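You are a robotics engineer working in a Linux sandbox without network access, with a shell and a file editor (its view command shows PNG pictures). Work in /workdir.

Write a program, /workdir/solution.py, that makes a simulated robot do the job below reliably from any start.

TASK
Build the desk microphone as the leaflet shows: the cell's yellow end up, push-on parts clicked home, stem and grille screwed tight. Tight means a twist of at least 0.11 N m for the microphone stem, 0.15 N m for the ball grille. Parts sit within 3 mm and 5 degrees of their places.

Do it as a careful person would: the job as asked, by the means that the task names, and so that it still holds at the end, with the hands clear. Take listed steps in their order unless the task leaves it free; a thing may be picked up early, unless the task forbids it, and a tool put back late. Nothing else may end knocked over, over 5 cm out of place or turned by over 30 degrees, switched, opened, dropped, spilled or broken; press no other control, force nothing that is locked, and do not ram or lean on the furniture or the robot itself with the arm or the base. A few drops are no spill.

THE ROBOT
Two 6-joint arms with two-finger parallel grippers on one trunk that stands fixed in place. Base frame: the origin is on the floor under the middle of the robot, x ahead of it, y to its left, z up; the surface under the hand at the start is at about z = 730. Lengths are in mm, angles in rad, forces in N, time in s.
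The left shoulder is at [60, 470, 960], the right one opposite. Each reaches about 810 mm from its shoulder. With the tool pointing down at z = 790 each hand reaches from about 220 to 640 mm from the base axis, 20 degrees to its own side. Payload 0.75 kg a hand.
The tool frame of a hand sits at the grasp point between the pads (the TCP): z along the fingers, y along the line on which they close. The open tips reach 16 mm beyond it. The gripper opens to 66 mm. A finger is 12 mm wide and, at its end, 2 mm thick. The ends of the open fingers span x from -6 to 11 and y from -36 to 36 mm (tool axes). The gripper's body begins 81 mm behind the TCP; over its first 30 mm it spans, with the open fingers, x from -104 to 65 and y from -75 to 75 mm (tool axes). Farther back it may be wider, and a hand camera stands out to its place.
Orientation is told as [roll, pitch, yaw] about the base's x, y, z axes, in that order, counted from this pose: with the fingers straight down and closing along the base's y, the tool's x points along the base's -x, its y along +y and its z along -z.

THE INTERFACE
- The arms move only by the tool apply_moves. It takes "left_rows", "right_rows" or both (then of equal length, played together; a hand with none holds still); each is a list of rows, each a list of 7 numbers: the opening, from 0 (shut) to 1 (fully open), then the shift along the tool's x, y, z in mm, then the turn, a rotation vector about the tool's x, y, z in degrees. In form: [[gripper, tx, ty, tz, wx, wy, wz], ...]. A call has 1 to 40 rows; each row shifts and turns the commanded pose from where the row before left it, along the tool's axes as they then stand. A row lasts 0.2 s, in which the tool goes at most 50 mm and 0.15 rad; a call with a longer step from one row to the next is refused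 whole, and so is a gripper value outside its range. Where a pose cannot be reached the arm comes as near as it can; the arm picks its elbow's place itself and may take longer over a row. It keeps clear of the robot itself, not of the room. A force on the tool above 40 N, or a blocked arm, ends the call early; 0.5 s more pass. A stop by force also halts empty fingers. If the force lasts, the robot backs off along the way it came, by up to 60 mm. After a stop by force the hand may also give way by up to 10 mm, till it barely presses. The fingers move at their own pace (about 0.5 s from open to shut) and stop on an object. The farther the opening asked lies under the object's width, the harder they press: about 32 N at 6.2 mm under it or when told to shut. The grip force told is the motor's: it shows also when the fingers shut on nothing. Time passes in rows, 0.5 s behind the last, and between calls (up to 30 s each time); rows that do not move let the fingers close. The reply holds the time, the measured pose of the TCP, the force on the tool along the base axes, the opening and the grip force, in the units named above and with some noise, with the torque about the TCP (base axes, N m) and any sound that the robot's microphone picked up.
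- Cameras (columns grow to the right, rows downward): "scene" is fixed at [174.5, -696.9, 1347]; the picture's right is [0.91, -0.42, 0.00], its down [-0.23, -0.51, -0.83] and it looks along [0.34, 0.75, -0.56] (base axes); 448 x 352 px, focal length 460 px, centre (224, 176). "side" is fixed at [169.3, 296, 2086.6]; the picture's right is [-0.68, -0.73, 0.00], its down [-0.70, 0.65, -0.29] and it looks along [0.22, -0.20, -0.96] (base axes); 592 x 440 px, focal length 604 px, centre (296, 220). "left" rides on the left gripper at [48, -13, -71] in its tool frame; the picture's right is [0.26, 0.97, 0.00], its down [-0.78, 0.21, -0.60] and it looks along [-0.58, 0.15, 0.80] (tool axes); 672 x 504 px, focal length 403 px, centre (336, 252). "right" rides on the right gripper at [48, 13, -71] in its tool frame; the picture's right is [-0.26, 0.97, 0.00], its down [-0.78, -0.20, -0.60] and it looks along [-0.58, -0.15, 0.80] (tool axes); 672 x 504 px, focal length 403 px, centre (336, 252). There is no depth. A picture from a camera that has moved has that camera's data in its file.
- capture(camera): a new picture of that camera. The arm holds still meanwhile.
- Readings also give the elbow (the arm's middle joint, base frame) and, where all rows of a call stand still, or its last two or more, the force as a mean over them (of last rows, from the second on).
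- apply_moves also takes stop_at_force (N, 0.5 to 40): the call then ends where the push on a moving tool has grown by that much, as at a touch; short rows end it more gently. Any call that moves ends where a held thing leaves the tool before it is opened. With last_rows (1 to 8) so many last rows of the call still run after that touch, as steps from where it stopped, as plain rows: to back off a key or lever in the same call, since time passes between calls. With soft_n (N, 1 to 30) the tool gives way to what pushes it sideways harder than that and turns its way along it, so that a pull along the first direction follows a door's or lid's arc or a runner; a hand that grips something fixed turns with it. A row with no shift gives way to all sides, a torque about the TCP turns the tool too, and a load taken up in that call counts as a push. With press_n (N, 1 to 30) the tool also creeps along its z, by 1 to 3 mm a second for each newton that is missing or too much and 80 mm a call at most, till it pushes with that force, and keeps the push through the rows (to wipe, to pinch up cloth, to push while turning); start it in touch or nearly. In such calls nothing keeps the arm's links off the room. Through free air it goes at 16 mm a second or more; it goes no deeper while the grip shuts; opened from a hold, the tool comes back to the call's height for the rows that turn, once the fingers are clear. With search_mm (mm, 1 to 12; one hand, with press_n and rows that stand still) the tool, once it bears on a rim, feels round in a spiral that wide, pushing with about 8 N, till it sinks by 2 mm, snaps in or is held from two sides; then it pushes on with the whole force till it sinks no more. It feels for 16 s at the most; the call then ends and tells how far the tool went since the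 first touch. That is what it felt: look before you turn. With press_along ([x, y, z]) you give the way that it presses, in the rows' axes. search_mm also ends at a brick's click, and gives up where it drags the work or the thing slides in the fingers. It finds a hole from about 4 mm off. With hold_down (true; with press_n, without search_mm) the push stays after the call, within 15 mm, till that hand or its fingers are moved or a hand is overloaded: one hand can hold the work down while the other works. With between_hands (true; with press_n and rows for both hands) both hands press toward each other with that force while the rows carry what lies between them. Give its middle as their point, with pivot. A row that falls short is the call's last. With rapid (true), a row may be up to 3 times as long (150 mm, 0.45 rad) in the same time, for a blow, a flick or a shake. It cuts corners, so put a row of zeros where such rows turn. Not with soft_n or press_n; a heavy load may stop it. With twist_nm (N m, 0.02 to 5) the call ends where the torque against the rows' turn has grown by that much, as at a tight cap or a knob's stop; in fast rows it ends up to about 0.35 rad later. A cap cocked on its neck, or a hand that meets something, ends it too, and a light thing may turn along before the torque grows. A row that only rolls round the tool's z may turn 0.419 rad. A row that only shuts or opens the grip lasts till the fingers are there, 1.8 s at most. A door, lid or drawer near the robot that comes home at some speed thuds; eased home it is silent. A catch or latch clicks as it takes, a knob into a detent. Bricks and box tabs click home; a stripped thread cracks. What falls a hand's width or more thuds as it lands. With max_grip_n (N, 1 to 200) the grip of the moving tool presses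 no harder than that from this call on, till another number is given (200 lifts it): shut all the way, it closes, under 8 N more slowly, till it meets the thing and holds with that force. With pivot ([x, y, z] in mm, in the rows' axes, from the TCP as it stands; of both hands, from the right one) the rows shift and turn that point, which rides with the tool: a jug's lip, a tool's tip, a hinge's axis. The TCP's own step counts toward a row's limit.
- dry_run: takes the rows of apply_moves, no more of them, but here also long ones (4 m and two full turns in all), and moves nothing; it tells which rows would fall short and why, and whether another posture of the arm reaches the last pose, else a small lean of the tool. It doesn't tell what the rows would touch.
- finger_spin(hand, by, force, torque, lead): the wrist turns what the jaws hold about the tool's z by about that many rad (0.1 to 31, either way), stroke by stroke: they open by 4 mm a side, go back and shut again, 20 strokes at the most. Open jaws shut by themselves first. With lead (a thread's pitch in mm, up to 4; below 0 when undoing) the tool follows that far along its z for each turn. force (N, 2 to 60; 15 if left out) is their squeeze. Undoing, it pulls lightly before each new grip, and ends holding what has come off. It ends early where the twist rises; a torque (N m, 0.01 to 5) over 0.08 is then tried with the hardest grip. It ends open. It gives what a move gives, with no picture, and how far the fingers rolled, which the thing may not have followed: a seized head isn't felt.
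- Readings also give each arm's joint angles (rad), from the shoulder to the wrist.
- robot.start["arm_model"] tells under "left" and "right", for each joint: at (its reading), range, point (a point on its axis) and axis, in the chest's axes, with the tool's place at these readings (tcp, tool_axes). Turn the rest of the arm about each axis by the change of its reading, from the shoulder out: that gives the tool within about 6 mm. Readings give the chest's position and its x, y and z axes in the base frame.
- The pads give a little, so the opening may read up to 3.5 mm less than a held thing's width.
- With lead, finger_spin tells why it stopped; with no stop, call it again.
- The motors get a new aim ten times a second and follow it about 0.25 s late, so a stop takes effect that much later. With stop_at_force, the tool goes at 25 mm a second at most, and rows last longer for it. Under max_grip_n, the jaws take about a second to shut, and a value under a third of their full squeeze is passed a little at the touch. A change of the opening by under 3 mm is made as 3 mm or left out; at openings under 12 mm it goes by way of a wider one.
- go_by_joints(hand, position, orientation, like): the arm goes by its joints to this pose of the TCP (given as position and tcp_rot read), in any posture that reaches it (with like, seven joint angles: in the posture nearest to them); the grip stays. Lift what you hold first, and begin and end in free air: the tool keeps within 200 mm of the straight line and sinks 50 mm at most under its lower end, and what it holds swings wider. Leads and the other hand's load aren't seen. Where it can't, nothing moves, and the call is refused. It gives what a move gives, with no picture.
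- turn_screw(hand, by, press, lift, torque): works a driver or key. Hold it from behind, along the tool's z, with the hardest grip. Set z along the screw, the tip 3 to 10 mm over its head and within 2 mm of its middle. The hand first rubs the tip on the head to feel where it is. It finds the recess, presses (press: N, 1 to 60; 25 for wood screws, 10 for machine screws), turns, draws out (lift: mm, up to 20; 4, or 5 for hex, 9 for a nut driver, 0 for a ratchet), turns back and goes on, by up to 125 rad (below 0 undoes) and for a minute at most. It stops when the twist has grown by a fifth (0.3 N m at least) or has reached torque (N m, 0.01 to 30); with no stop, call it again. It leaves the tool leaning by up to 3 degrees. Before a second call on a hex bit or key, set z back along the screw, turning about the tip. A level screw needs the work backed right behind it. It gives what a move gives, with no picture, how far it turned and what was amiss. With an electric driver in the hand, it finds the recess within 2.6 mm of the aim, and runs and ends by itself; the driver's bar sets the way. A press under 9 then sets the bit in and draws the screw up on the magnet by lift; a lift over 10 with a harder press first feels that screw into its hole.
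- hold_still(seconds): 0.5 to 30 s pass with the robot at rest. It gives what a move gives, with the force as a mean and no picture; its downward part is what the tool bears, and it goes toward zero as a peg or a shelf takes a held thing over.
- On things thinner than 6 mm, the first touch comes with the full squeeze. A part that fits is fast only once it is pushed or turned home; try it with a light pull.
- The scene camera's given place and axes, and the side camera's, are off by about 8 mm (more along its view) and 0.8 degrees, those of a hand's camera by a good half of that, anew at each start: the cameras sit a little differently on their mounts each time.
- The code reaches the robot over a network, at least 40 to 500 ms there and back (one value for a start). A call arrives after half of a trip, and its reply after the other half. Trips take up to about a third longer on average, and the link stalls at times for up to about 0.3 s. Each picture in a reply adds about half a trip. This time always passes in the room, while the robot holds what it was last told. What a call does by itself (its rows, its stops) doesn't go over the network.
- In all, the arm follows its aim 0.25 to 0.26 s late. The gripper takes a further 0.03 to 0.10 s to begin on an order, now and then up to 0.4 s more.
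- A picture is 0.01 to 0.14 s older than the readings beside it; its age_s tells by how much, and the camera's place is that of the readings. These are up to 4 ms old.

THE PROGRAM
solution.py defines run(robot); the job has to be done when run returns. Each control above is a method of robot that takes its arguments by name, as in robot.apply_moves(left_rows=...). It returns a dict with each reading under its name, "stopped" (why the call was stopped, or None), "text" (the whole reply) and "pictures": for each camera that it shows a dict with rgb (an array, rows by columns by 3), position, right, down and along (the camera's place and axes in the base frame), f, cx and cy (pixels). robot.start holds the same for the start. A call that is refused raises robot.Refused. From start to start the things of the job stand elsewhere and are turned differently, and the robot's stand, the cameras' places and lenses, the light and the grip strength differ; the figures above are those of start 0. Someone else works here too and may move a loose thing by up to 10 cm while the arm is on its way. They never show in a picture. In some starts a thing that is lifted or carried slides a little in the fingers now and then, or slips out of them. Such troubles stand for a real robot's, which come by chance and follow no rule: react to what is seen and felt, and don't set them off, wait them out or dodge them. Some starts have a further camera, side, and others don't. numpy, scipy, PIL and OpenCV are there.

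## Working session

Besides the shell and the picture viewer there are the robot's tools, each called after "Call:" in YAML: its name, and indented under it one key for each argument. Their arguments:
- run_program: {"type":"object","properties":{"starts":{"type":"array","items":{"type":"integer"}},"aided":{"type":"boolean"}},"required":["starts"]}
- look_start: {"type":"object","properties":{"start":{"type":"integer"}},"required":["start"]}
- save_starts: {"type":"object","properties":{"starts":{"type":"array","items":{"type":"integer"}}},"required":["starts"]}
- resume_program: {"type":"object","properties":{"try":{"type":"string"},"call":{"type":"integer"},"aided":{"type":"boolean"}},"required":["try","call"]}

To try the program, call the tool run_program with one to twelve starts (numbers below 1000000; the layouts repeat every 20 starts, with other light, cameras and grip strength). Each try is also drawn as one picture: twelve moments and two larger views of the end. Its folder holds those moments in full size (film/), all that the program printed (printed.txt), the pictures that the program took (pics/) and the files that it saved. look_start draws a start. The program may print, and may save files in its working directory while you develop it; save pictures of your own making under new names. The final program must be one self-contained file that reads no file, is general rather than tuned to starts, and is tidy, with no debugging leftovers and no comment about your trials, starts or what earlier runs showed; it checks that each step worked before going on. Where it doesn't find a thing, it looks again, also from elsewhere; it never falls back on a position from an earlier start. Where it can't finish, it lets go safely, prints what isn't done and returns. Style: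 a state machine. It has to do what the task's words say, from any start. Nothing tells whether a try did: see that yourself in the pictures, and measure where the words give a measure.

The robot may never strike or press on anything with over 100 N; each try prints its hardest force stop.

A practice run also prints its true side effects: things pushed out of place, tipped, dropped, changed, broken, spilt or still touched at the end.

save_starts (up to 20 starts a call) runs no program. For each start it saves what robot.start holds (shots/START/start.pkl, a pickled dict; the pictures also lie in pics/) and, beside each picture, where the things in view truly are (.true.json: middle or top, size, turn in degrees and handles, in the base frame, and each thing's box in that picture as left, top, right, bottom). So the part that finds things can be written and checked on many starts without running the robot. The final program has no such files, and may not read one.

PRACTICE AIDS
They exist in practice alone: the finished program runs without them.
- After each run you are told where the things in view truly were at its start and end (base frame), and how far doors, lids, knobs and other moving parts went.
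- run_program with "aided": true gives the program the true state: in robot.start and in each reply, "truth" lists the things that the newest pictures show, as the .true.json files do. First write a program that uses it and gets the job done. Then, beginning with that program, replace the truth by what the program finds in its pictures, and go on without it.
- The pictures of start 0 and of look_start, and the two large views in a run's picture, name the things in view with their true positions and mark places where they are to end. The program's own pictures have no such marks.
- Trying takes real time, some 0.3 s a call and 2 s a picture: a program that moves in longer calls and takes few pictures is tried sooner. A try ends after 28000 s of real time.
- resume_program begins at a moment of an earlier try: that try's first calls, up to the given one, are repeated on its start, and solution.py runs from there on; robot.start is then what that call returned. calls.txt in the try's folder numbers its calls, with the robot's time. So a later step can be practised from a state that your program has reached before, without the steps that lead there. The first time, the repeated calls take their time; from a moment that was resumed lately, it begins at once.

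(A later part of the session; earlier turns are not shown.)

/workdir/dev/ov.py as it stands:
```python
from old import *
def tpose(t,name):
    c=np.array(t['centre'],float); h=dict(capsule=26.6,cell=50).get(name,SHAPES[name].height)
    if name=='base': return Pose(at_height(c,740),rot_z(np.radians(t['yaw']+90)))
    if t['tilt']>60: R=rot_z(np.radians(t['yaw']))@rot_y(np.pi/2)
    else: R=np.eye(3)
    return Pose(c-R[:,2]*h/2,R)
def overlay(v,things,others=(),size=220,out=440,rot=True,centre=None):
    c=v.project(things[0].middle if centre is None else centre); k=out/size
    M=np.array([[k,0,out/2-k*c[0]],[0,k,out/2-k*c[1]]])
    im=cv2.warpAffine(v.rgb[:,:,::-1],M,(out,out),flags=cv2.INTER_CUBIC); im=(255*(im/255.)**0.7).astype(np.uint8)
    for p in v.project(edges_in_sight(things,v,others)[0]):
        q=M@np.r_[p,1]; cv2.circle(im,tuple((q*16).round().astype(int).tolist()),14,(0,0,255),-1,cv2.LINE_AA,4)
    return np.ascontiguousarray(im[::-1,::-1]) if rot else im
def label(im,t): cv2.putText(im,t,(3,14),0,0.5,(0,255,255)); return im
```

```bash
cd /workdir && cat src/j_hands.py src/k_job.py
```

```text
# ------------------------------------------------------------------ skills

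THREAD_TURN, THREAD_PITCH, STROKE = 6 * np.pi, 1.5, 2.8
EMPTY_SIGHT = vec(-18, 38, 100)          # where an empty hand has a thing to look at it (tool axes)


class Hands:
    """What the states are made of: going, looking, taking hold and letting go."""

    def __init__(self, world):
        self.world = world

    def travel(self, arm, q):
        if np.abs(q - arm.q).max() > 0.02:
            arm.sweep(self.world.space(arm).route(arm.q, q, left_or_mirrored(arm, *PARK)))

    def park(self, arm):
        if np.abs(left_or_mirrored(arm, *PARK) - arm.q).max() > 0.1:
            self.travel(arm, left_or_mirrored(arm, *PARK))

    def inspect(self, arm, target, R, sight=EMPTY_SIGHT):
        """Views of a point from two sides: with the point at `sight` in the tool, and at its mirror image."""
        space, views = self.world.space(arm), []
        inward = unit(at_height(arm.chain.shoulder - target, 0))
        for side in (1, -1):
            for share, lift, pull in itertools.product((1, 0.5, 0), (0, 25, 60), (0, 30, 60)):
                q = arm.chain.joints(target + lift * UP + pull * inward - R @ (sight * (1, side * share, 1)), R)
                if within_limits(q, 0.05) and q[2] > 0.45 and q[4] > 0.12 and space.clearance(q) > 14:
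                    self.travel(arm, q)
                    views.append(arm.look())
                    break
        if not views:
            raise Trouble(f"the {arm.side} hand cannot get to where it should look")
        return views

    def find_assembly(self, views, carrier):
        """Corrects the pose of the base, and the lean of what stands on the stem, by these views."""
        world, names = self.world, self.world.fitted
        world.straighten()
        loose = world.besides(*names)
        match = align(world.assembly, views, resting_freedom(world.things["base"], 3, 2), loose)
        if carrier != "base":
            upper = world.assembly[names.index(carrier):]
            lever = upper[0].middle - world.stud
            freedom = np.vstack([np.eye(3, 6), *(0.015 * np.r_[np.cross(axis, lever), axis] for axis in (EX, EY))])
            match = align(upper, views, freedom, world.besides(*(thing.name for thing in upper)), (3, 1.5, 1))
        if merit(match) < 0.8 * LEAST_MERIT[carrier]:
            raise Trouble(f"the {carrier} is not where it was")

    def watch_held(self, arm, views, play):
        """Corrects the pose of the held thing in the hand, which may be off by `play` or have slid."""
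        def fit(freedom, blurs):
            thing = Thing(arm.held.name, arm.held.pose)
            match = align([thing], [view.from_tool() for view in views], freedom, (), blurs)
            return match.edges + 0.7 * match.colour, match, thing

        lever = arm.held.middle - arm.tip
        firm = fit(np.diag([play, play, 0.4, 0.01, 0.012, 0.01]), (2, 1))
        slid = fit(np.array([[*(views[0].tool.R[2] * 5), 0, 0, 0], [1.5, 0, 0, 0, 0, 0], [0, play, 0, 0, 0, 0],
                             [0, 0, 0, 0.01, 0, 0], 0.1 * np.r_[np.cross(EY, lever), EY]]), (6, 3, 1.5, 1))
        _, match, arm.held = slid if slid[0] > firm[0] + 0.08 else firm
        if merit(match) < 0.5 * LEAST_MERIT[arm.held.name]:
            raise Trouble(f"the {arm.held.name} does not sit in the hand as it should")
        for view in views:
            view.cover(skin_of([arm.held], 200)[0])

    def come_down(self, arm, point, R, height, tolerance=0.7):
        """Goes to this height over a point, and from there down onto it."""
        self.travel(arm, arm.joints(point + UP * height, R))
        arm.goal = Pose(point + UP * height, R)
        if arm.lower(point, tolerance) > 2.5:
            raise Trouble(f"the {arm.side} hand met something on its way down")

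    def shut_on(self, arm, name, least, most, squeeze=200):
        arm.set_opening(0, squeeze)
        if not least - 5 < arm.width < most + 2:
            raise Trouble(f"the {arm.side} hand has not got hold of the {name}")

    def take(self, arm, thing, grasp):
        """Shuts the fingers on a thing as the grasp says."""
        arm.use_tip(grasp.tip)
        arm.set_opening(grasp.opening)
        self.come_down(arm, grasp.point, grasp.R, prism_corners(thing)[:, 2].max() - grasp.point[2] + 28, 1.0)
        width = thing.shape.width((grasp.point - thing.pose.p) @ thing.pose.R[:, 2])
        self.shut_on(arm, thing.name, width, 2 * thing.shape.radius)

    def let_go(self, arm, top):
        """Opens the fingers and lifts them over this level."""
        arm.relax()
        arm.held = None
        arm.set_opening(arm.width + FINGER_ROOM + 2)
        ends = arm.chain.tool(arm.q)
        arm.glide(arm.goal.p + UP * max(top + 25 - (ends.p + ends.R[:, 2] * FINGER_END)[2], 25), pace=12)

    def hold_barrel(self, arm):
        """Takes the barrel from the side, low enough for the other hand to turn over it."""
        world, tip = self.world, vec(2, 0, 2)
        point = world.things["barrel"].point(32)
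        space = Space(arm.chain, world.points(axis=point), FULL_OPENING)
        cost, R = space.posture([Pose(point, tool_axes(pitch=-82))], tip, range(0, 360, 10))
        if cost == np.inf:
            raise Trouble(f"the {arm.side} hand cannot get at the barrel")
        arm.set_opening(FULL_OPENING)
        self.find_assembly(self.inspect(arm, point, R, vec(-5, 25, 85)), "barrel")
        point = world.things["barrel"].point(32)
        arm.use_tip(tip)
        self.travel(arm, arm.joints(point - 55 * R[:, 2], R))
        for distance in (40, 28, 18, 10, 5, 2, 0):
            arm.advance(point - distance * R[:, 2])
        self.shut_on(arm, "barrel", 31, 32, squeeze=22)
        arm.relax()

    def leave_barrel(self, arm):
        arm.set_opening(FULL_OPENING)
        arm.relax()
        arm.glide(arm.goal.p - 65 * arm.goal.R[:, 2], pace=12)

    def turn_tight(self, arm, thing, turned, twist):
        """Turns a part down its thread, stroke by stroke, till the wrist reads this twist; yields each step."""
        arm.use_tip(vec(0.5, 0, arm.tip[2]))
        point, tight = at_height(thing.pose.p, arm.pose.p[2]), 0
        arm.bear(at_height(point, arm.goal.p[2]), 3)
        while tight < 3:
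            ahead = THREAD_TURN - 0.5 - turned
            if ahead < -3 * np.pi:
                raise Trouble(f"the {thing.name} does not come tight")
            room = STROKE - arm.chain.sign * arm.aim[5]
            if room < 0.05 or ahead < 0.1 and room < 0.4 and not tight:
                self.take_anew(arm, thing, point)
                continue
            angle = 0.015 if tight else min(room, max(min(ahead, 1.5), 0.04 if ahead > -1.2 else 0.2))
            arm.roll(angle, angle * THREAD_PITCH / (2 * np.pi))
            point[2] -= angle * THREAD_PITCH / (2 * np.pi)
            turned += angle
            tight = tight + 1 if arm.reading("wrist_torque")[2] > twist else 0
            yield angle

    def take_anew(self, arm, thing, point):
        """Lets a screwed part go, turns the wrist back, and takes the part again at this point."""
        width, (_, R) = arm.width, arm.goal
        arm.set_opening(width + FINGER_ROOM)
        arm.glide(at_height(point, arm.goal.p[2] + 7))
        arm.roll(-STROKE - arm.chain.sign * arm.aim[5], pace=0.4)
        arm.lower(point, 1.0)
        self.shut_on(arm, thing.name, width, width + 2)


# ----------------------------------------------------------- state machine

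# Poses of the left TCP (x, y, z, and roll, pitch, yaw in degrees); the right hand mirrors them.
CALIBRATION_POSES = ((380, 320, 1060, -25, -50, -15), (280, 270, 880, -25, -30, -20), (400, 80, 880, -5, -35, -55),
                     (400, 60, 1040, -35, 5, -25), (360, 220, 960, 40, 0, -75), (270, 220, 870, 20, -30, -45),
                     (270, 180, 980, 15, -50, -55), (400, 50, 1040, -10, -50, 20))
SURVEY_POSES = ((310, 60, 1030, 0, 20, 0), (350, 230, 1060, 0, 20, -80), (320, 180, 1050, 0, 20, -20),
                (320, 390, 1040, 0, 20, -10), (300, 500, 1030, 0, 20, -20))
POSE_CHANGES = ((0, 0, 0, 0, 0, 0), (60, -40, -30, 0, 5, 25), (-30, 30, 0, 0, 12, -30), (90, 20, -50, 0, 0, 0))
SEARCH_ORDER = ("barrel", "grille", "stem", "ring", "cap", "cell", "capsule", "knob")
TWIST_READING = {"stem": 0.24, "grille": 0.29}          # N m: the twist asked for, the wrist's friction and a margin
FIRM_PUSH, GRIPPED_PUSH, LEADING_PUSH = 32, 14, 6
MOST_TROUBLES = 9


class Job:
    """Each state is a method that returns the next state, or None when there is no more to do."""

    def __init__(self, robot):
        self.link = Link(robot)
        self.arms = [Arm(self.link, side) for side in ("left", "right")]
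        self.world = self.hands = self.arm = self.name = self.place = self.trouble = None
        self.views, self.done, self.kinds = [], [], ()
        self.troubles, self.visits = Counter(), Counter()
        self.turned, self.fast = 0.0, False

    def run(self, state):
        while state:
            try:
                self.visits[state.__name__, self.name] += 1
                if self.visits[state.__name__, self.name] > 2 * MOST_TROUBLES:
                    return self.give_up(f"the {self.name} takes too many tries")
                state = state()
            except Trouble as trouble:
                self.troubles[len(self.done)] += 1
                if self.troubles[len(self.done)] > MOST_TROUBLES:
                    return self.give_up(trouble)
                state = self.recover if self.world else self.calibrate

    def use(self, arm):
        """Gives the work to one arm, and takes the other out of its way."""
        self.hands.park(self.world.partner(arm))
        self.arm = arm
        return arm

    def calibrate(self):
        """Looks at the leaflet and the mat from set postures, high over everything."""
        for arm in self.arms:
            arm.set_opening(FULL_OPENING)
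            arm.sweep([left_or_mirrored(arm, *PARK)])
        views = {"leaflet": [], "mat": []}
        for arm in self.arms:
            for subject, poses in (("leaflet", CALIBRATION_POSES), ("mat", SURVEY_POSES)):
                for pose in poses:
                    arm.sweep([left_or_mirrored(arm, *pose)])
                    views[subject].append(arm.look())
            arm.sweep([left_or_mirrored(arm, *PARK)])
        chains, leaflet = calibrate(views["leaflet"])
        self.views = views["mat"] + views["leaflet"]
        for arm in self.arms:
            own = [view for view in self.views if view.side == arm.side]
            arm.chain, arm.gain = chains[arm.side], white_balance(own)
            for view in own:
                view.gain = arm.gain
                view.place(arm.chain)
        self.world = World(self.arms, Board(self.views, leaflet))
        self.hands = Hands(self.world)
        return self.identify

    def survey(self):
        """Looks over the whole mat again, each time from other places."""
        change = POSE_CHANGES[sum(self.troubles.values()) % len(POSE_CHANGES)]
        self.views = []
        for arm in self.arms:
            self.use(arm).set_opening(FULL_OPENING)
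            for pose in SURVEY_POSES:
                q = left_or_mirrored(arm, *np.add(pose, change))
                if within_limits(q, 0.05) and self.world.space(arm).clearance(q) > 25:
                    self.hands.travel(arm, q)
                    self.views.append(arm.look())
        return self.identify

    def identify(self):
        """Finds the base and all loose parts in the newest views of the mat."""
        world, views, before = self.world, self.views, self.world.things
        self.views = []
        base = search("base", views, world.board, [], before.get("base"))
        if base is None:
            raise Trouble("the base was not found")
        world.things = {"base": base}
        world.straighten()
        if len(world.fitted) > 1:
            turn_to_match(world.assembly, views, base.middle)
            align(world.assembly, views, resting_freedom(base, 2, 2))
        for name in SEARCH_ORDER:
            if name not in world.fitted and (thing := search(name, views, world.board, world.besides(), before.get(name))):
                world.things[name] = thing
        missing = [name for name in PARTS if name not in world.things]
        if missing and sum(self.troubles.values()) < 2:
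            raise Trouble(f"the {missing[0]} was not found")
        return self.choose

    def choose(self):
        """Decides what comes next: clearing the base's way, drawing it up, or the next part."""
        world = self.world
        if "stem" in world.fitted:
            world.berth = world.stud
        elif world.berth is None:
            world.choose_berth()
        if norm((world.berth - world.stud)[:2]) > 22:
            self.name, self.kinds = world.blocker(), ("stand", "lay")
            return self.fetch if self.name else self.drag
        if len(self.done) == len(PARTS):
            return self.finish
        self.name, self.kinds = list(PARTS)[len(self.done)], ("seat", "stand", "lay")
        if self.name not in world.things:
            raise Trouble(f"the {self.name} was not found")
        return self.check if self.name in world.fitted else self.fetch

    def drag(self):
        """Draws the base to its berth by the stud."""
        world, hands, base = self.world, self.hands, self.world.things["base"]
        lane = np.linspace(world.stud, at_height(world.berth, world.stud[2]), 3) + 3 * UP
        grasp = world.reach(lane, vec(3, 0, FINGER_END), 30, self.arms, without=world.fitted)
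        arm = self.use(grasp.arm)
        arm.set_opening(FULL_OPENING)
        hands.find_assembly(hands.inspect(arm, world.stud, grasp.R), "base")
        start, goal = world.stud + 3 * UP, at_height(world.berth, world.stud[2] + 3)
        arm.use_tip(grasp.tip)
        arm.set_opening(grasp.opening)
        hands.come_down(arm, start, grasp.R, 35, 1.5)
        hands.shut_on(arm, "stud", 9, 10)
        way = unit(goal - start)
        for _ in range(25):
            here = arm.pose.p
            if (goal - here) @ way < 4:
                break
            error = start + way * min((here - start) @ way + 30, norm(goal - start)) - here
            arm.glide(arm.goal.p + error * (1, 1, 0.5) * min(1, 30 / norm(error)), pace=6)
        world.shift_assembly(arm.pose.p - start)
        hands.let_go(arm, world.stud[2] + 20)
        arm.set_opening(FULL_OPENING)
        views = hands.inspect(arm, base.middle, grasp.R, EMPTY_SIGHT + vec(-15, 0, 50))
        turn_to_match(world.assembly, views, world.stud)
        hands.find_assembly(views, "base")
        return self.choose

    def fetch(self):
        """Looks at the part from close by and picks it up."""
        world, hands, name = self.world, self.hands, self.name
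        guess = world.things[name]
        grasp = world.plan(guess, self.kinds)
        if grasp is None:
            raise Trouble(f"there is no way to take the {name}")
        arm = self.use(grasp.arm)
        arm.set_opening(FULL_OPENING)
        thing = search(name, hands.inspect(arm, guess.middle, grasp.R), world.board, world.besides(name), guess, 70)
        if thing is None:
            del world.things[name]
            raise Trouble(f"the {name} is not where it was seen")
        world.things[name], axis = thing, thing.pose.R[:, 2]
        if norm(thing.middle - guess.middle) > 10 or axis @ guess.pose.R[:, 2] < 0.97:
            return self.choose
        grip = (grasp.point - guess.pose.p) @ guess.pose.R[:, 2]
        yaw = bearing(axis) - bearing(guess.pose.R[:, 2]) if abs(axis[2]) < 0.5 else 0
        hands.take(arm, thing, grasp._replace(point=thing.point(grip), R=rot_z(yaw) @ grasp.R))
        held = Thing(name, relative(arm.chain.tool(arm.q), world.things.pop(name).pose))
        point, axis = held.point(grip), held.pose.R[:, 2]
        held.move(point, np.r_[-point[1] * EY, rotvec(swing(axis, unit(axis * (1, 0, 1))))])
        arm.held = held
        hands.watch_held(arm, [arm.look()], 1.2)
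        arm.glide(arm.goal.p + 40 * UP)
        return self.carry

    def carry(self):
        """Decides where the held part goes."""
        arm = self.arm
        if not arm.holds():
            raise Trouble(f"the {self.name} has left the hand")
        pads = vec(3, 0, FINGER_END - PARTS[self.name].bite)
        arm.use_tip(arm.held.point((pads - arm.held.pose.p) @ arm.held.pose.R[:, 2]))
        self.place = self.world.destination(arm, arm.held, arm.tip, self.kinds)
        if self.place.kind is None:
            raise Trouble(f"there is no place for the {self.name}")
        return self.offer if self.place.kind == "seat" else self.set_down

    def set_down(self):
        """Stands or lays the held part on a free spot, to be taken from there in a better way."""
        world, hands, arm, (_, kind, point, R) = self.world, self.hands, self.arm, self.place
        wanted = R @ arm.held.pose.R[:, 2]
        hands.travel(arm, arm.joints(point + 40 * UP, R))
        hands.watch_held(arm, [arm.look()], 0.4)
        R = swing(R @ arm.held.pose.R[:, 2], wanted) @ R
        depth = -np.min((skin_of([arm.held], 400)[0] - arm.tip) @ R[2])
        point = at_height(point, BOARD_Z + depth)
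        hands.come_down(arm, point + 7 * UP, R, 30, 4.0)
        arm.push(point - 8 * UP, 4)
        thing = Thing(self.name, placed(arm.chain.tool(arm.q), arm.held.pose))
        resting = UP if kind == "stand" else unit(at_height(wanted, 0))
        thing.move(thing.middle, np.r_[0, 0, 0, rotvec(swing(thing.pose.R[:, 2], resting))])
        world.things[self.name] = thing
        hands.let_go(arm, prism_corners(thing)[:, 2].max())
        return self.choose

    def offer(self):
        """Leads the held part onto its place, and pushes it as far home as the grip allows."""
        world, hands, arm, name, part = self.world, self.hands, self.arm, self.name, PARTS[self.name]
        sight = vec(8, 32, max(arm.held.pose.p[2], FINGER_END) + 45)
        views = hands.inspect(arm, world.seat(name, part.meets).p, self.place.R, sight)
        hands.watch_held(arm, views, 0.4)
        hands.find_assembly(views, part.carrier)
        R, grip = swing(self.place.R @ arm.held.pose.R[:, 2], UP) @ self.place.R, arm.tip
        mouth = world.seat(name, part.meets).p
        arm.use_tip(arm.held.pose.p)
        hands.come_down(arm, mouth + 2 * UP, R, 24)
        self.turned, self.fast = 0.0, False
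        if arm.push(mouth - UP * (part.meets - part.rests), LEADING_PUSH) > 2.5:
            arm.relax()
            arm.glide(at_height(arm.goal.p, mouth[2] + 25))
            return self.carry
        if part.fixing == "click" or name == "ring":
            most = FIRM_PUSH if name == "barrel" else LEADING_PUSH if name == "ring" else GRIPPED_PUSH
            arm.push(mouth - UP * (part.meets - part.home + 4), most)
            self.fast = "snap" in self.link.heard
        arm.use_tip(grip)
        arm.held = None
        world.mount(name)
        if name == "stem":
            return self.screw
        hands.let_go(arm, world.things[name].point(SHAPES[name].height)[2] + part.rests - part.home)
        return self.screw if part.fixing == "screw" else self.check

    def press(self):
        """Clicks the part home with the finger ends: on its top, or on the barrel's shoulder."""
        world, hands, arm, name = self.world, self.hands, self.arm, self.name
        shoulder = name == "barrel"
        point = world.things[name].point(61 if shoulder else SHAPES[name].height)
        grasp = world.reach([point], vec(3, 0, FINGER_END), 40 if shoulder else 0, [arm])
        arm.use_tip(grasp.tip)
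        arm.set_opening(grasp.opening)
        hands.come_down(arm, point + 4 * UP, grasp.R, 55 if shoulder else 24)
        arm.set_opening(0)
        arm.push(point - 7 * UP, FIRM_PUSH)
        self.fast = "snap" in self.link.heard
        hands.let_go(arm, world.things[name].point(SHAPES[name].height)[2])
        return self.check

    def screw(self):
        """Screws the part tight.  The other hand keeps the barrel from turning with the grille."""
        world, hands, name, part = self.world, self.hands, self.name, PARTS[self.name]
        thing, arm = world.things[name], self.arm
        holder = world.partner(world.builder) if part.carrier == "barrel" else None
        if holder:
            hands.hold_barrel(self.use(holder))
        if holder or arm.opening > 0:
            arm = self.arm = world.builder if holder else self.use(world.builder)
            grasp = world.reach([thing.point(part.grips[0])], vec(0.5, 0, FINGER_END - part.bite),
                                2 * thing.shape.radius + FINGER_ROOM, [arm], [0])
            arm.set_opening(FULL_OPENING)
            views = hands.inspect(arm, thing.point(part.grips[0]), grasp.R)
            align([thing], views, np.eye(3, 6) * 4, world.besides(name))
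            hands.take(arm, thing, grasp._replace(point=thing.point(part.grips[0])))
        for angle in hands.turn_tight(arm, thing, self.turned, TWIST_READING[name]):
            self.turned += angle
        self.fast = True
        if holder:
            hands.leave_barrel(holder)
            arm.push(at_height(world.stud, arm.pose.p[2] - 5), 12)
        else:
            arm.set_opening(arm.width + FINGER_ROOM)
        hands.let_go(arm, thing.point(thing.shape.height)[2])
        return self.check

    def check(self):
        """Looks whether the part is at its place, and sends it back to be pressed or screwed if need be."""
        world, hands, name, part = self.world, self.hands, self.name, PARTS[self.name]
        top = world.things[name].point(SHAPES[name].height)
        arm = self.use(self.arm)
        grasp = world.reach([top + 40 * UP], vec(3, 0, FINGER_END), FULL_OPENING, [arm])
        arm.set_opening(FULL_OPENING)
        views = hands.inspect(arm, top - 12 * UP, grasp.R)
        hands.find_assembly(views, "base" if name in ("cap", "knob") else "barrel" if part.carrier == "barrel" else name)
        thing = Thing(name, world.things[name].pose)
        match = align([thing], views, np.diag([1.0, 1.0, 4.0, 0, 0, 0])[:3], world.besides(name))
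        offset = thing.pose.p - world.things[name].pose.p
        if merit(match) < 0.7 * LEAST_MERIT[name] or norm(offset[:2]) > 3:
            world.unmount(name)
            raise Trouble(f"the {name} is not at its place")
        if offset[2] > 2.5 or not (self.fast or part.fixing == "drop"):
            return self.screw if part.fixing == "screw" else self.press
        self.done.append(name)
        return self.choose

    def recover(self):
        """Frees both hands; a part that is still held is put down, and then all is looked at anew."""
        for arm in self.arms:
            if not arm.holds():
                arm.held = None
                arm.set_opening(arm.width + FINGER_ROOM)
            arm.relax()
            if self.world.space(arm).clearance(arm.q) < 20:
                level = arm.pose.R[2, 2] > -0.25 and not arm.held
                arm.glide(arm.goal.p + (-65 * arm.goal.R[:, 2] if level else 60 * UP))
        if self.arm and self.arm.held:
            self.kinds = ("stand", "lay")
            return self.carry
        return self.survey

    def finish(self):
        for arm in self.arms:
            self.hands.park(arm)
        print("The microphone is built.")

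    def give_up(self, reason):
        for arm in self.arms:
            with contextlib.suppress(Trouble):
                if arm.holds():
                    arm.push(at_height(arm.pose.p, TABLE_Z), 4)
                arm.relax()
                arm.held = None
                arm.set_opening(FULL_OPENING)
                arm.glide(arm.goal.p + 60 * UP)
            with contextlib.suppress(Trouble):
                if self.hands:
                    self.hands.park(arm)
        print(f"Stopped because {reason}. Not done: {', '.join(name for name in PARTS if name not in self.done)}.")


def run(robot):
    job = Job(robot)
    job.run(job.calibrate)
```

```bash
cd /workdir && cat dev/mk.sh dev/wrap.py dev/trace.py dev/l2.py && cat dev/x_34.py && ls dev runs | head -150
```

```text
#!/bin/bash
# usage: mk.sh [extra python line ...]
cd /workdir; cat src/*.py dev/wrap.py dev/trace.py > solution.py
for l in "$@"; do echo "$l" >> solution.py; done
python -m pyflakes solution.py 2>/dev/null | head; python -c "import ast;ast.parse(open('solution.py').read())"


import pickle, time
np.set_printoptions(suppress=True,linewidth=220,precision=2)
TR={}
def things(o):
    t=o['truth']; t=t['things'] if isinstance(t,dict) else t
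    return {a['name'].split()[-1]:a for a in t}
class Log:
    def __init__(s,robot):
        s.r=robot; s.log=[]; s.start=robot.start; s.Refused=robot.Refused; s.add('start',{},robot.start)
    def add(s,n,k,o):
        d={a:b for a,b in o.items() if a!='pictures'}
        d['pictures']={c:{**{a:b for a,b in p.items() if a!='rgb'},'png':cv2.imencode('.png',p['rgb'][:,:,::-1])[1]} for c,p in o.get('pictures',{}).items() if c in ('left','right')}
        s.log.append(dict(name=n,args=k,out=d))
        if o.get('truth'): TR.update(things(o))
    def __getattr__(s,n):
        f=getattr(s.r,n)
        def g(**k):
            o=f(**k); s.add(n,k,o)
            return o
        return g
    def save(s): pickle.dump(s.log,open('log.pkl','wb'))


import pickle, time, traceback, io, os
np.set_printoptions(suppress=True,linewidth=220,precision=1)
_G=globals()
class _P(pickle.Pickler):
    def persistent_id(s,o):
        if isinstance(o,type) and _G.get(o.__name__) is o: return ('g',o.__name__)
        if isinstance(o,Shape): return ('s',[k for k,v in SHAPES.items() if v is o][0])
        if type(o).__name__=='Log': return ('r',)
class _U(pickle.Unpickler):
    def persistent_load(s,i): return _G[i[1]] if i[0]=='g' else SHAPES[i[1]] if i[0]=='s' else s.robot
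def loadsnap(blob,robot=None):
    u=_U(io.BytesIO(blob)); u.robot=robot; return u.load()
class DBG: f=None; r=None; job=None; snaps={}; depth=0
def dbg(*a):
    if DBG.f: print(f'{DBG.r.n():4d}','  '*DBG.depth+' '.join(str(x) for x in a),file=DBG.f,flush=True)
def _tr(n):
    t=TR.get(n); return '' if not t else f"true {np.array(t['centre'])} tilt {t.get('tilt')} yaw {t.get('yaw')}"
def _th(t): return 'None' if t is None else f"{t.name} {t.middle} ax {np.array2string(t.pose.R[:,2],precision=3)}"
def _wrap(owner,name,show,before=None):
    f=owner[name] if isinstance(owner,dict) else getattr(owner,name)
    @functools.wraps(f)
    def g(*a,**k):
        t=time.process_time(); b=before(*a,**k) if before else None
        o=f(*a,**k); s=show(o,b,*a,**k); t=time.process_time()-t
        if s: dbg(s,f'({t:.1f}s)' if t>2 else '')
        return o
    if isinstance(owner,dict): owner[name]=g
    else: setattr(owner,name,g)
def _state(name):
    f=getattr(Job,name)
    @functools.wraps(f)
    def g(job):
        if not job.views:
            rd=job.link.readings; job.link.readings={k:v for k,v in rd.items() if k not in('pictures','truth')}
            b=io.BytesIO(); _P(b).dump(job); job.link.readings=rd; DBG.snaps.setdefault(DBG.r.n(),(name,b.getvalue()))
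        DBG.depth=0; dbg('==',name,job.name or '',f"t={job.link.readings['clock']:.0f}"); DBG.depth=1
        if STOP and STOP(name,job): return None
        try: return f(job)
        except Trouble as e:
            dbg('!! TROUBLE',e,'@',' < '.join(f'{x.name}' for x in traceback.extract_tb(e.__traceback__)[::-1] if x.name!='g')); raise
    setattr(Job,name,g)
STOP=None; RESUME=None
def _F(a): return f"F{a.reading('ft_force')} w{a.width}"
def _mm(m): return f'e{m.edges:.2f} c{m.colour:.2f} n{m.count} m{merit(m):.2f}'
def install():
    for n in 'calibrate survey identify choose drag fetch carry set_down offer press screw check recover finish'.split():
        if hasattr(Job,n): _state(n)
    _wrap(Arm,'lower',lambda o,b,a,p,*r,**k:f'lower {a.side[0]} to {p} miss {a.pose.p-p} n{DBG.r.n()-b} trim {a.trim*1e3} {_F(a)}',lambda *a,**k:DBG.r.n())
    _wrap(Arm,'push',lambda o,b,a,p,m,*r,**k:f'push {a.side[0]} {m}N miss {a.pose.p-p} n{DBG.r.n()-b} {a.link.heard} {_F(a)}',lambda *a,**k:DBG.r.n())
    _wrap(Arm,'roll',lambda o,b,a,an,*r,**k:f"roll {an:.2f} Tz {a.reading('wrist_torque')[2]:.2f} lag {a.chain.sign*(a.aim-a.q)[5]*1e3:.0f} at {a.pose.p} {_F(a)} {a.link.heard}")
    _wrap(Hands,'shut_on',lambda o,b,h,a,n,*r,**k:f"shut {a.side[0]} {n} at {a.pose.p} {_F(a)} grip {a.reading('grasp_force')}")
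    _wrap(_G,'search',lambda o,b,n,*r,**k:f'search {_th(o) if o else n+" NONE"} {_mm(DBG.ms.get(id(o))) if o else max([merit(m) for m in DBG.ms.values()],default=0)} {_tr(n)}',lambda *a,**k:(setattr(DBG,'quiet',1),setattr(DBG,'ms',{})))
    def al(o,b,things,views,fr,*r,**k):
        DBG.ms[id(things[0])]=o; DBG.keep.append(things[0]); DBG.keep=DBG.keep[-30:]
        if any(x.name=='search' for x in traceback.extract_stack(limit=8)): return
        t=things[0]; hand=not views[0].tool.p.any(); d=''
        if hand and t.name in TR and DBG.job.arm: d=f"true {(np.array(TR[t.name]['centre'])-DBG.job.arm.chain.tool(views[-1].q).p)@DBG.job.arm.chain.tool(views[-1].q).R}"
        return f"align{'(hand)' if hand else ''} x{len(things)} {_th(t)} moved {t.middle-b} {_mm(o)} {d if hand else _tr(t.name)}"
    DBG.ms={}; DBG.keep=[]
    _wrap(_G,'align',al,lambda things,*a,**k:things[0].middle)
    _wrap(World,'choose_berth',lambda o,b,w:f'berth {w.berth} from {w.stud}')
    def pl(o,b,w,t,kinds=None):
        if w is DBG.job.world: return f'plan {t.name} '+(f'{o.arm.side} cost {o.cost:.1f} lean {np.degrees(np.arccos(min(1,-o.R[2,2]))):.0f} open {o.opening:.0f} q {np.array2string(o.arm.chain.joints(o.point-o.R@o.tip,o.R),precision=2)}' if o else 'NONE')
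    _wrap(World,'plan',pl)
    _wrap(World,'destination',lambda o,b,w,a,h,t,k,*r:None if r else f'dest {o.kind} {o.point} cost {o.cost:.1f} slant {slant(h):.0f}')
    _wrap(Space,'route',lambda o,b,*a:f'route {len(o)} stops' if len(o)>3 else None)
    _wrap(Link,'call',lambda o,b,l,c,**k:(f"{c} STOPPED {o['stopped']}" if o.get('stopped') else f"heard {o['heard']}" if o.get('heard') and o['heard']!='snap' else f"SHORT {o['text'][:200]}" if 'short' in o.get('text','') else None))
def run(robot):
    r=Log(robot); DBG.r=r; DBG.f=open('dbg.txt','w'); DBG.snaps={}; r.base=0; r.n=lambda: len(r.log)-1+r.base
    install()
    try:
        if RESUME:
            snaps=pickle.load(open(f'/workdir/runs/{RESUME[0]}/snaps.pkl','rb')); name,blob=snaps[RESUME[1]]; r.base=RESUME[1]
            DBG.snaps={k:v for k,v in snaps.items() if k<=RESUME[1]}
            job=DBG.job=loadsnap(blob,r); job.run(getattr(job,RESUME[2] if len(RESUME)>2 else name))
        else:
            job=DBG.job=Job(r); job.run(job.calibrate)
        if TR:
            for cam in ('left','scene'): r.capture(camera=cam)
            DBG.depth=0
            for n in ['base',*PARTS]: dbg('END',n,_tr(n))
    except Exception:
        dbg(traceback.format_exc()); raise
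    finally:
        r.save(); pickle.dump(DBG.snaps,open('snaps.pkl','wb'))
exec(open('/workdir/dev/ld.py').read()); exec(open('/workdir/dev/trace.py').read().split("class DBG")[0])
exec(open('/workdir/dev/ov.py').read().replace('from old import *',''))
def snap(run,call):
    s=pickle.load(open(f'/workdir/runs/{run}/snaps.pkl','rb')); return loadsnap(s[call][1])
def runviews(run,job):
    vs=getviews(getlog(run),{a.side:a.chain for a in job.arms})
    for v in vs: v.gain=[a.gain for a in job.arms if a.side==v.side][0]
    return vs

def wiggle(arm,amp=0.25,cycles=2):
    J=arm.chain.jacobian(arm.q,arm.tip)[:2]; dq=np.r_[0,0,0,np.linalg.solve(J[:,3:5],-J[:,5]),1]*amp
    a=arm.aim
    arm.send([a+dq*k for k in [1,-1]*cycles+[0]])
def hook(job,rim,R,sign,theta,d,f=3):
    hands,arm=job.hands,job.arm
    u=sign*unit(at_height(np.cross(R[:,1],UP),0)); ax=np.cross(UP,u)
    hands.come_down(arm,rim+d*u+3.5*UP,turn(ax*theta)@R,22,0.6)
    lead=arm.goal.p[2]-arm.pose.p[2]; out=[]
    def st(): e=arm.pose.p-rim; out.append(f'({e@u:.1f} {e@ax:.1f} {e[2]:.1f})')
    st()
    r=arm.push(rim+d*u-2.5*UP,f); st()
    for k in range(3):
        if arm.pose.p[2]-rim[2]<-2.2: break
        wiggle(arm); st()
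        arm.push(rim+d*u*(1-0.5*k)-2.5*UP,f); st()
    out.append('|')
    for k in (0.5,0) if theta else ():
        arm.goal=Pose(arm.goal.p,turn(ax*theta*k)@R)
        arm.bear(at_height(rim,arm.pose.p[2]+lead-2),f); arm.steer(rim,0.4); st()
    arm.goal=Pose(at_height(rim,arm.pose.p[2]+lead),R)
    r=arm.push(rim-4.5*UP,6); st()
    return r,' '.join(out)
def exp(job):
    world, hands, arm, name, part = job.world, job.hands, job.arm, job.name, PARTS[job.name]
    sight = vec(8, 32, max(arm.held.pose.p[2], FINGER_END) + 45)
    for sg,th,d in [(1,0,0),(1,0.15,0.7),(-1,0.15,0.7)]*6:
        R=swing(job.place.R @ arm.held.pose.R[:, 2], UP) @ job.place.R
        views = hands.inspect(arm, world.seat(name, part.meets).p, R, sight)
        hands.watch_held(arm, views, 0.4)
        hands.find_assembly(views, part.carrier)
        R = swing(job.place.R @ arm.held.pose.R[:, 2], UP) @ job.place.R
        arm.use_tip(arm.held.pose.p)
        rim=world.seat(name,87).p
        r,s=hook(job,rim,R,sg,th,d)
        dbg('RESULT',sg*th,f'{slant(arm.held):.0f}','in' if r<1.5 else 'CAUGHT',s)
        arm.relax(); arm.glide(at_height(arm.goal.p,rim[2]+25))
    return True
STOP=lambda name,job: name=='offer' and exp(job)
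RESUME=('028_start11',654)
dev:
cal.pkl
cal24.pkl
col.pkl
col.py
design.py
design2.py
fing.py
fit24.pkl
fits.pkl
geo.py
kin.py
l2.py
lay.py
ld.py
leaf.py
leaf1.py
leaf2.py
leaf3.py
leaf4.py
leaf5.py
leaf6.py
leaf7.py
leafpose.pkl
lib0.py
lib1.py
lib2.py
lib3.py
mk.sh
mont.py
old.py
ov.py
plansim.py
plot.py
prof.py
seq.py
src_ctx1
t.py
tex.pkl
trace.py
tune.py
wrap.py
x_1.py
x_10.py
x_11.py
x_12.py
x_13.py
x_14.py
x_15.py
x_16.py
x_17.py
x_2.py
x_20.py
x_21.py
x_22.py
x_23.py
x_3.py
x_30.py
x_31.py
x_32.py
x_33.py
x_34.py
x_4.py
x_5.py
x_6.py
x_7.py
x_8.py
x_9.py
x_cal.py
x_geo.py

runs:
002_start0
003_start0
003_start11
003_start5
004_start11
005_start11
006_start11
007_start11
008_start11
009_start11
010_start11
011_start11
012_start11
013_start11
014_start11
015_start11
016_start11
017_start0
017_start11
017_start26
017_start5
018_start11
019_start11
020_start11
021_start11
022_start11
023_start11
024_start0
024_start1
024_start2
024_start3
024_start4
024_start5
024_start6
024_start7
024_start8
024_start9
025_start1
025_start7
026_start1
027_start12
028_start0
028_start11
028_start6
029_start11
030_start11
031_start11
032_start11
033_start11
```

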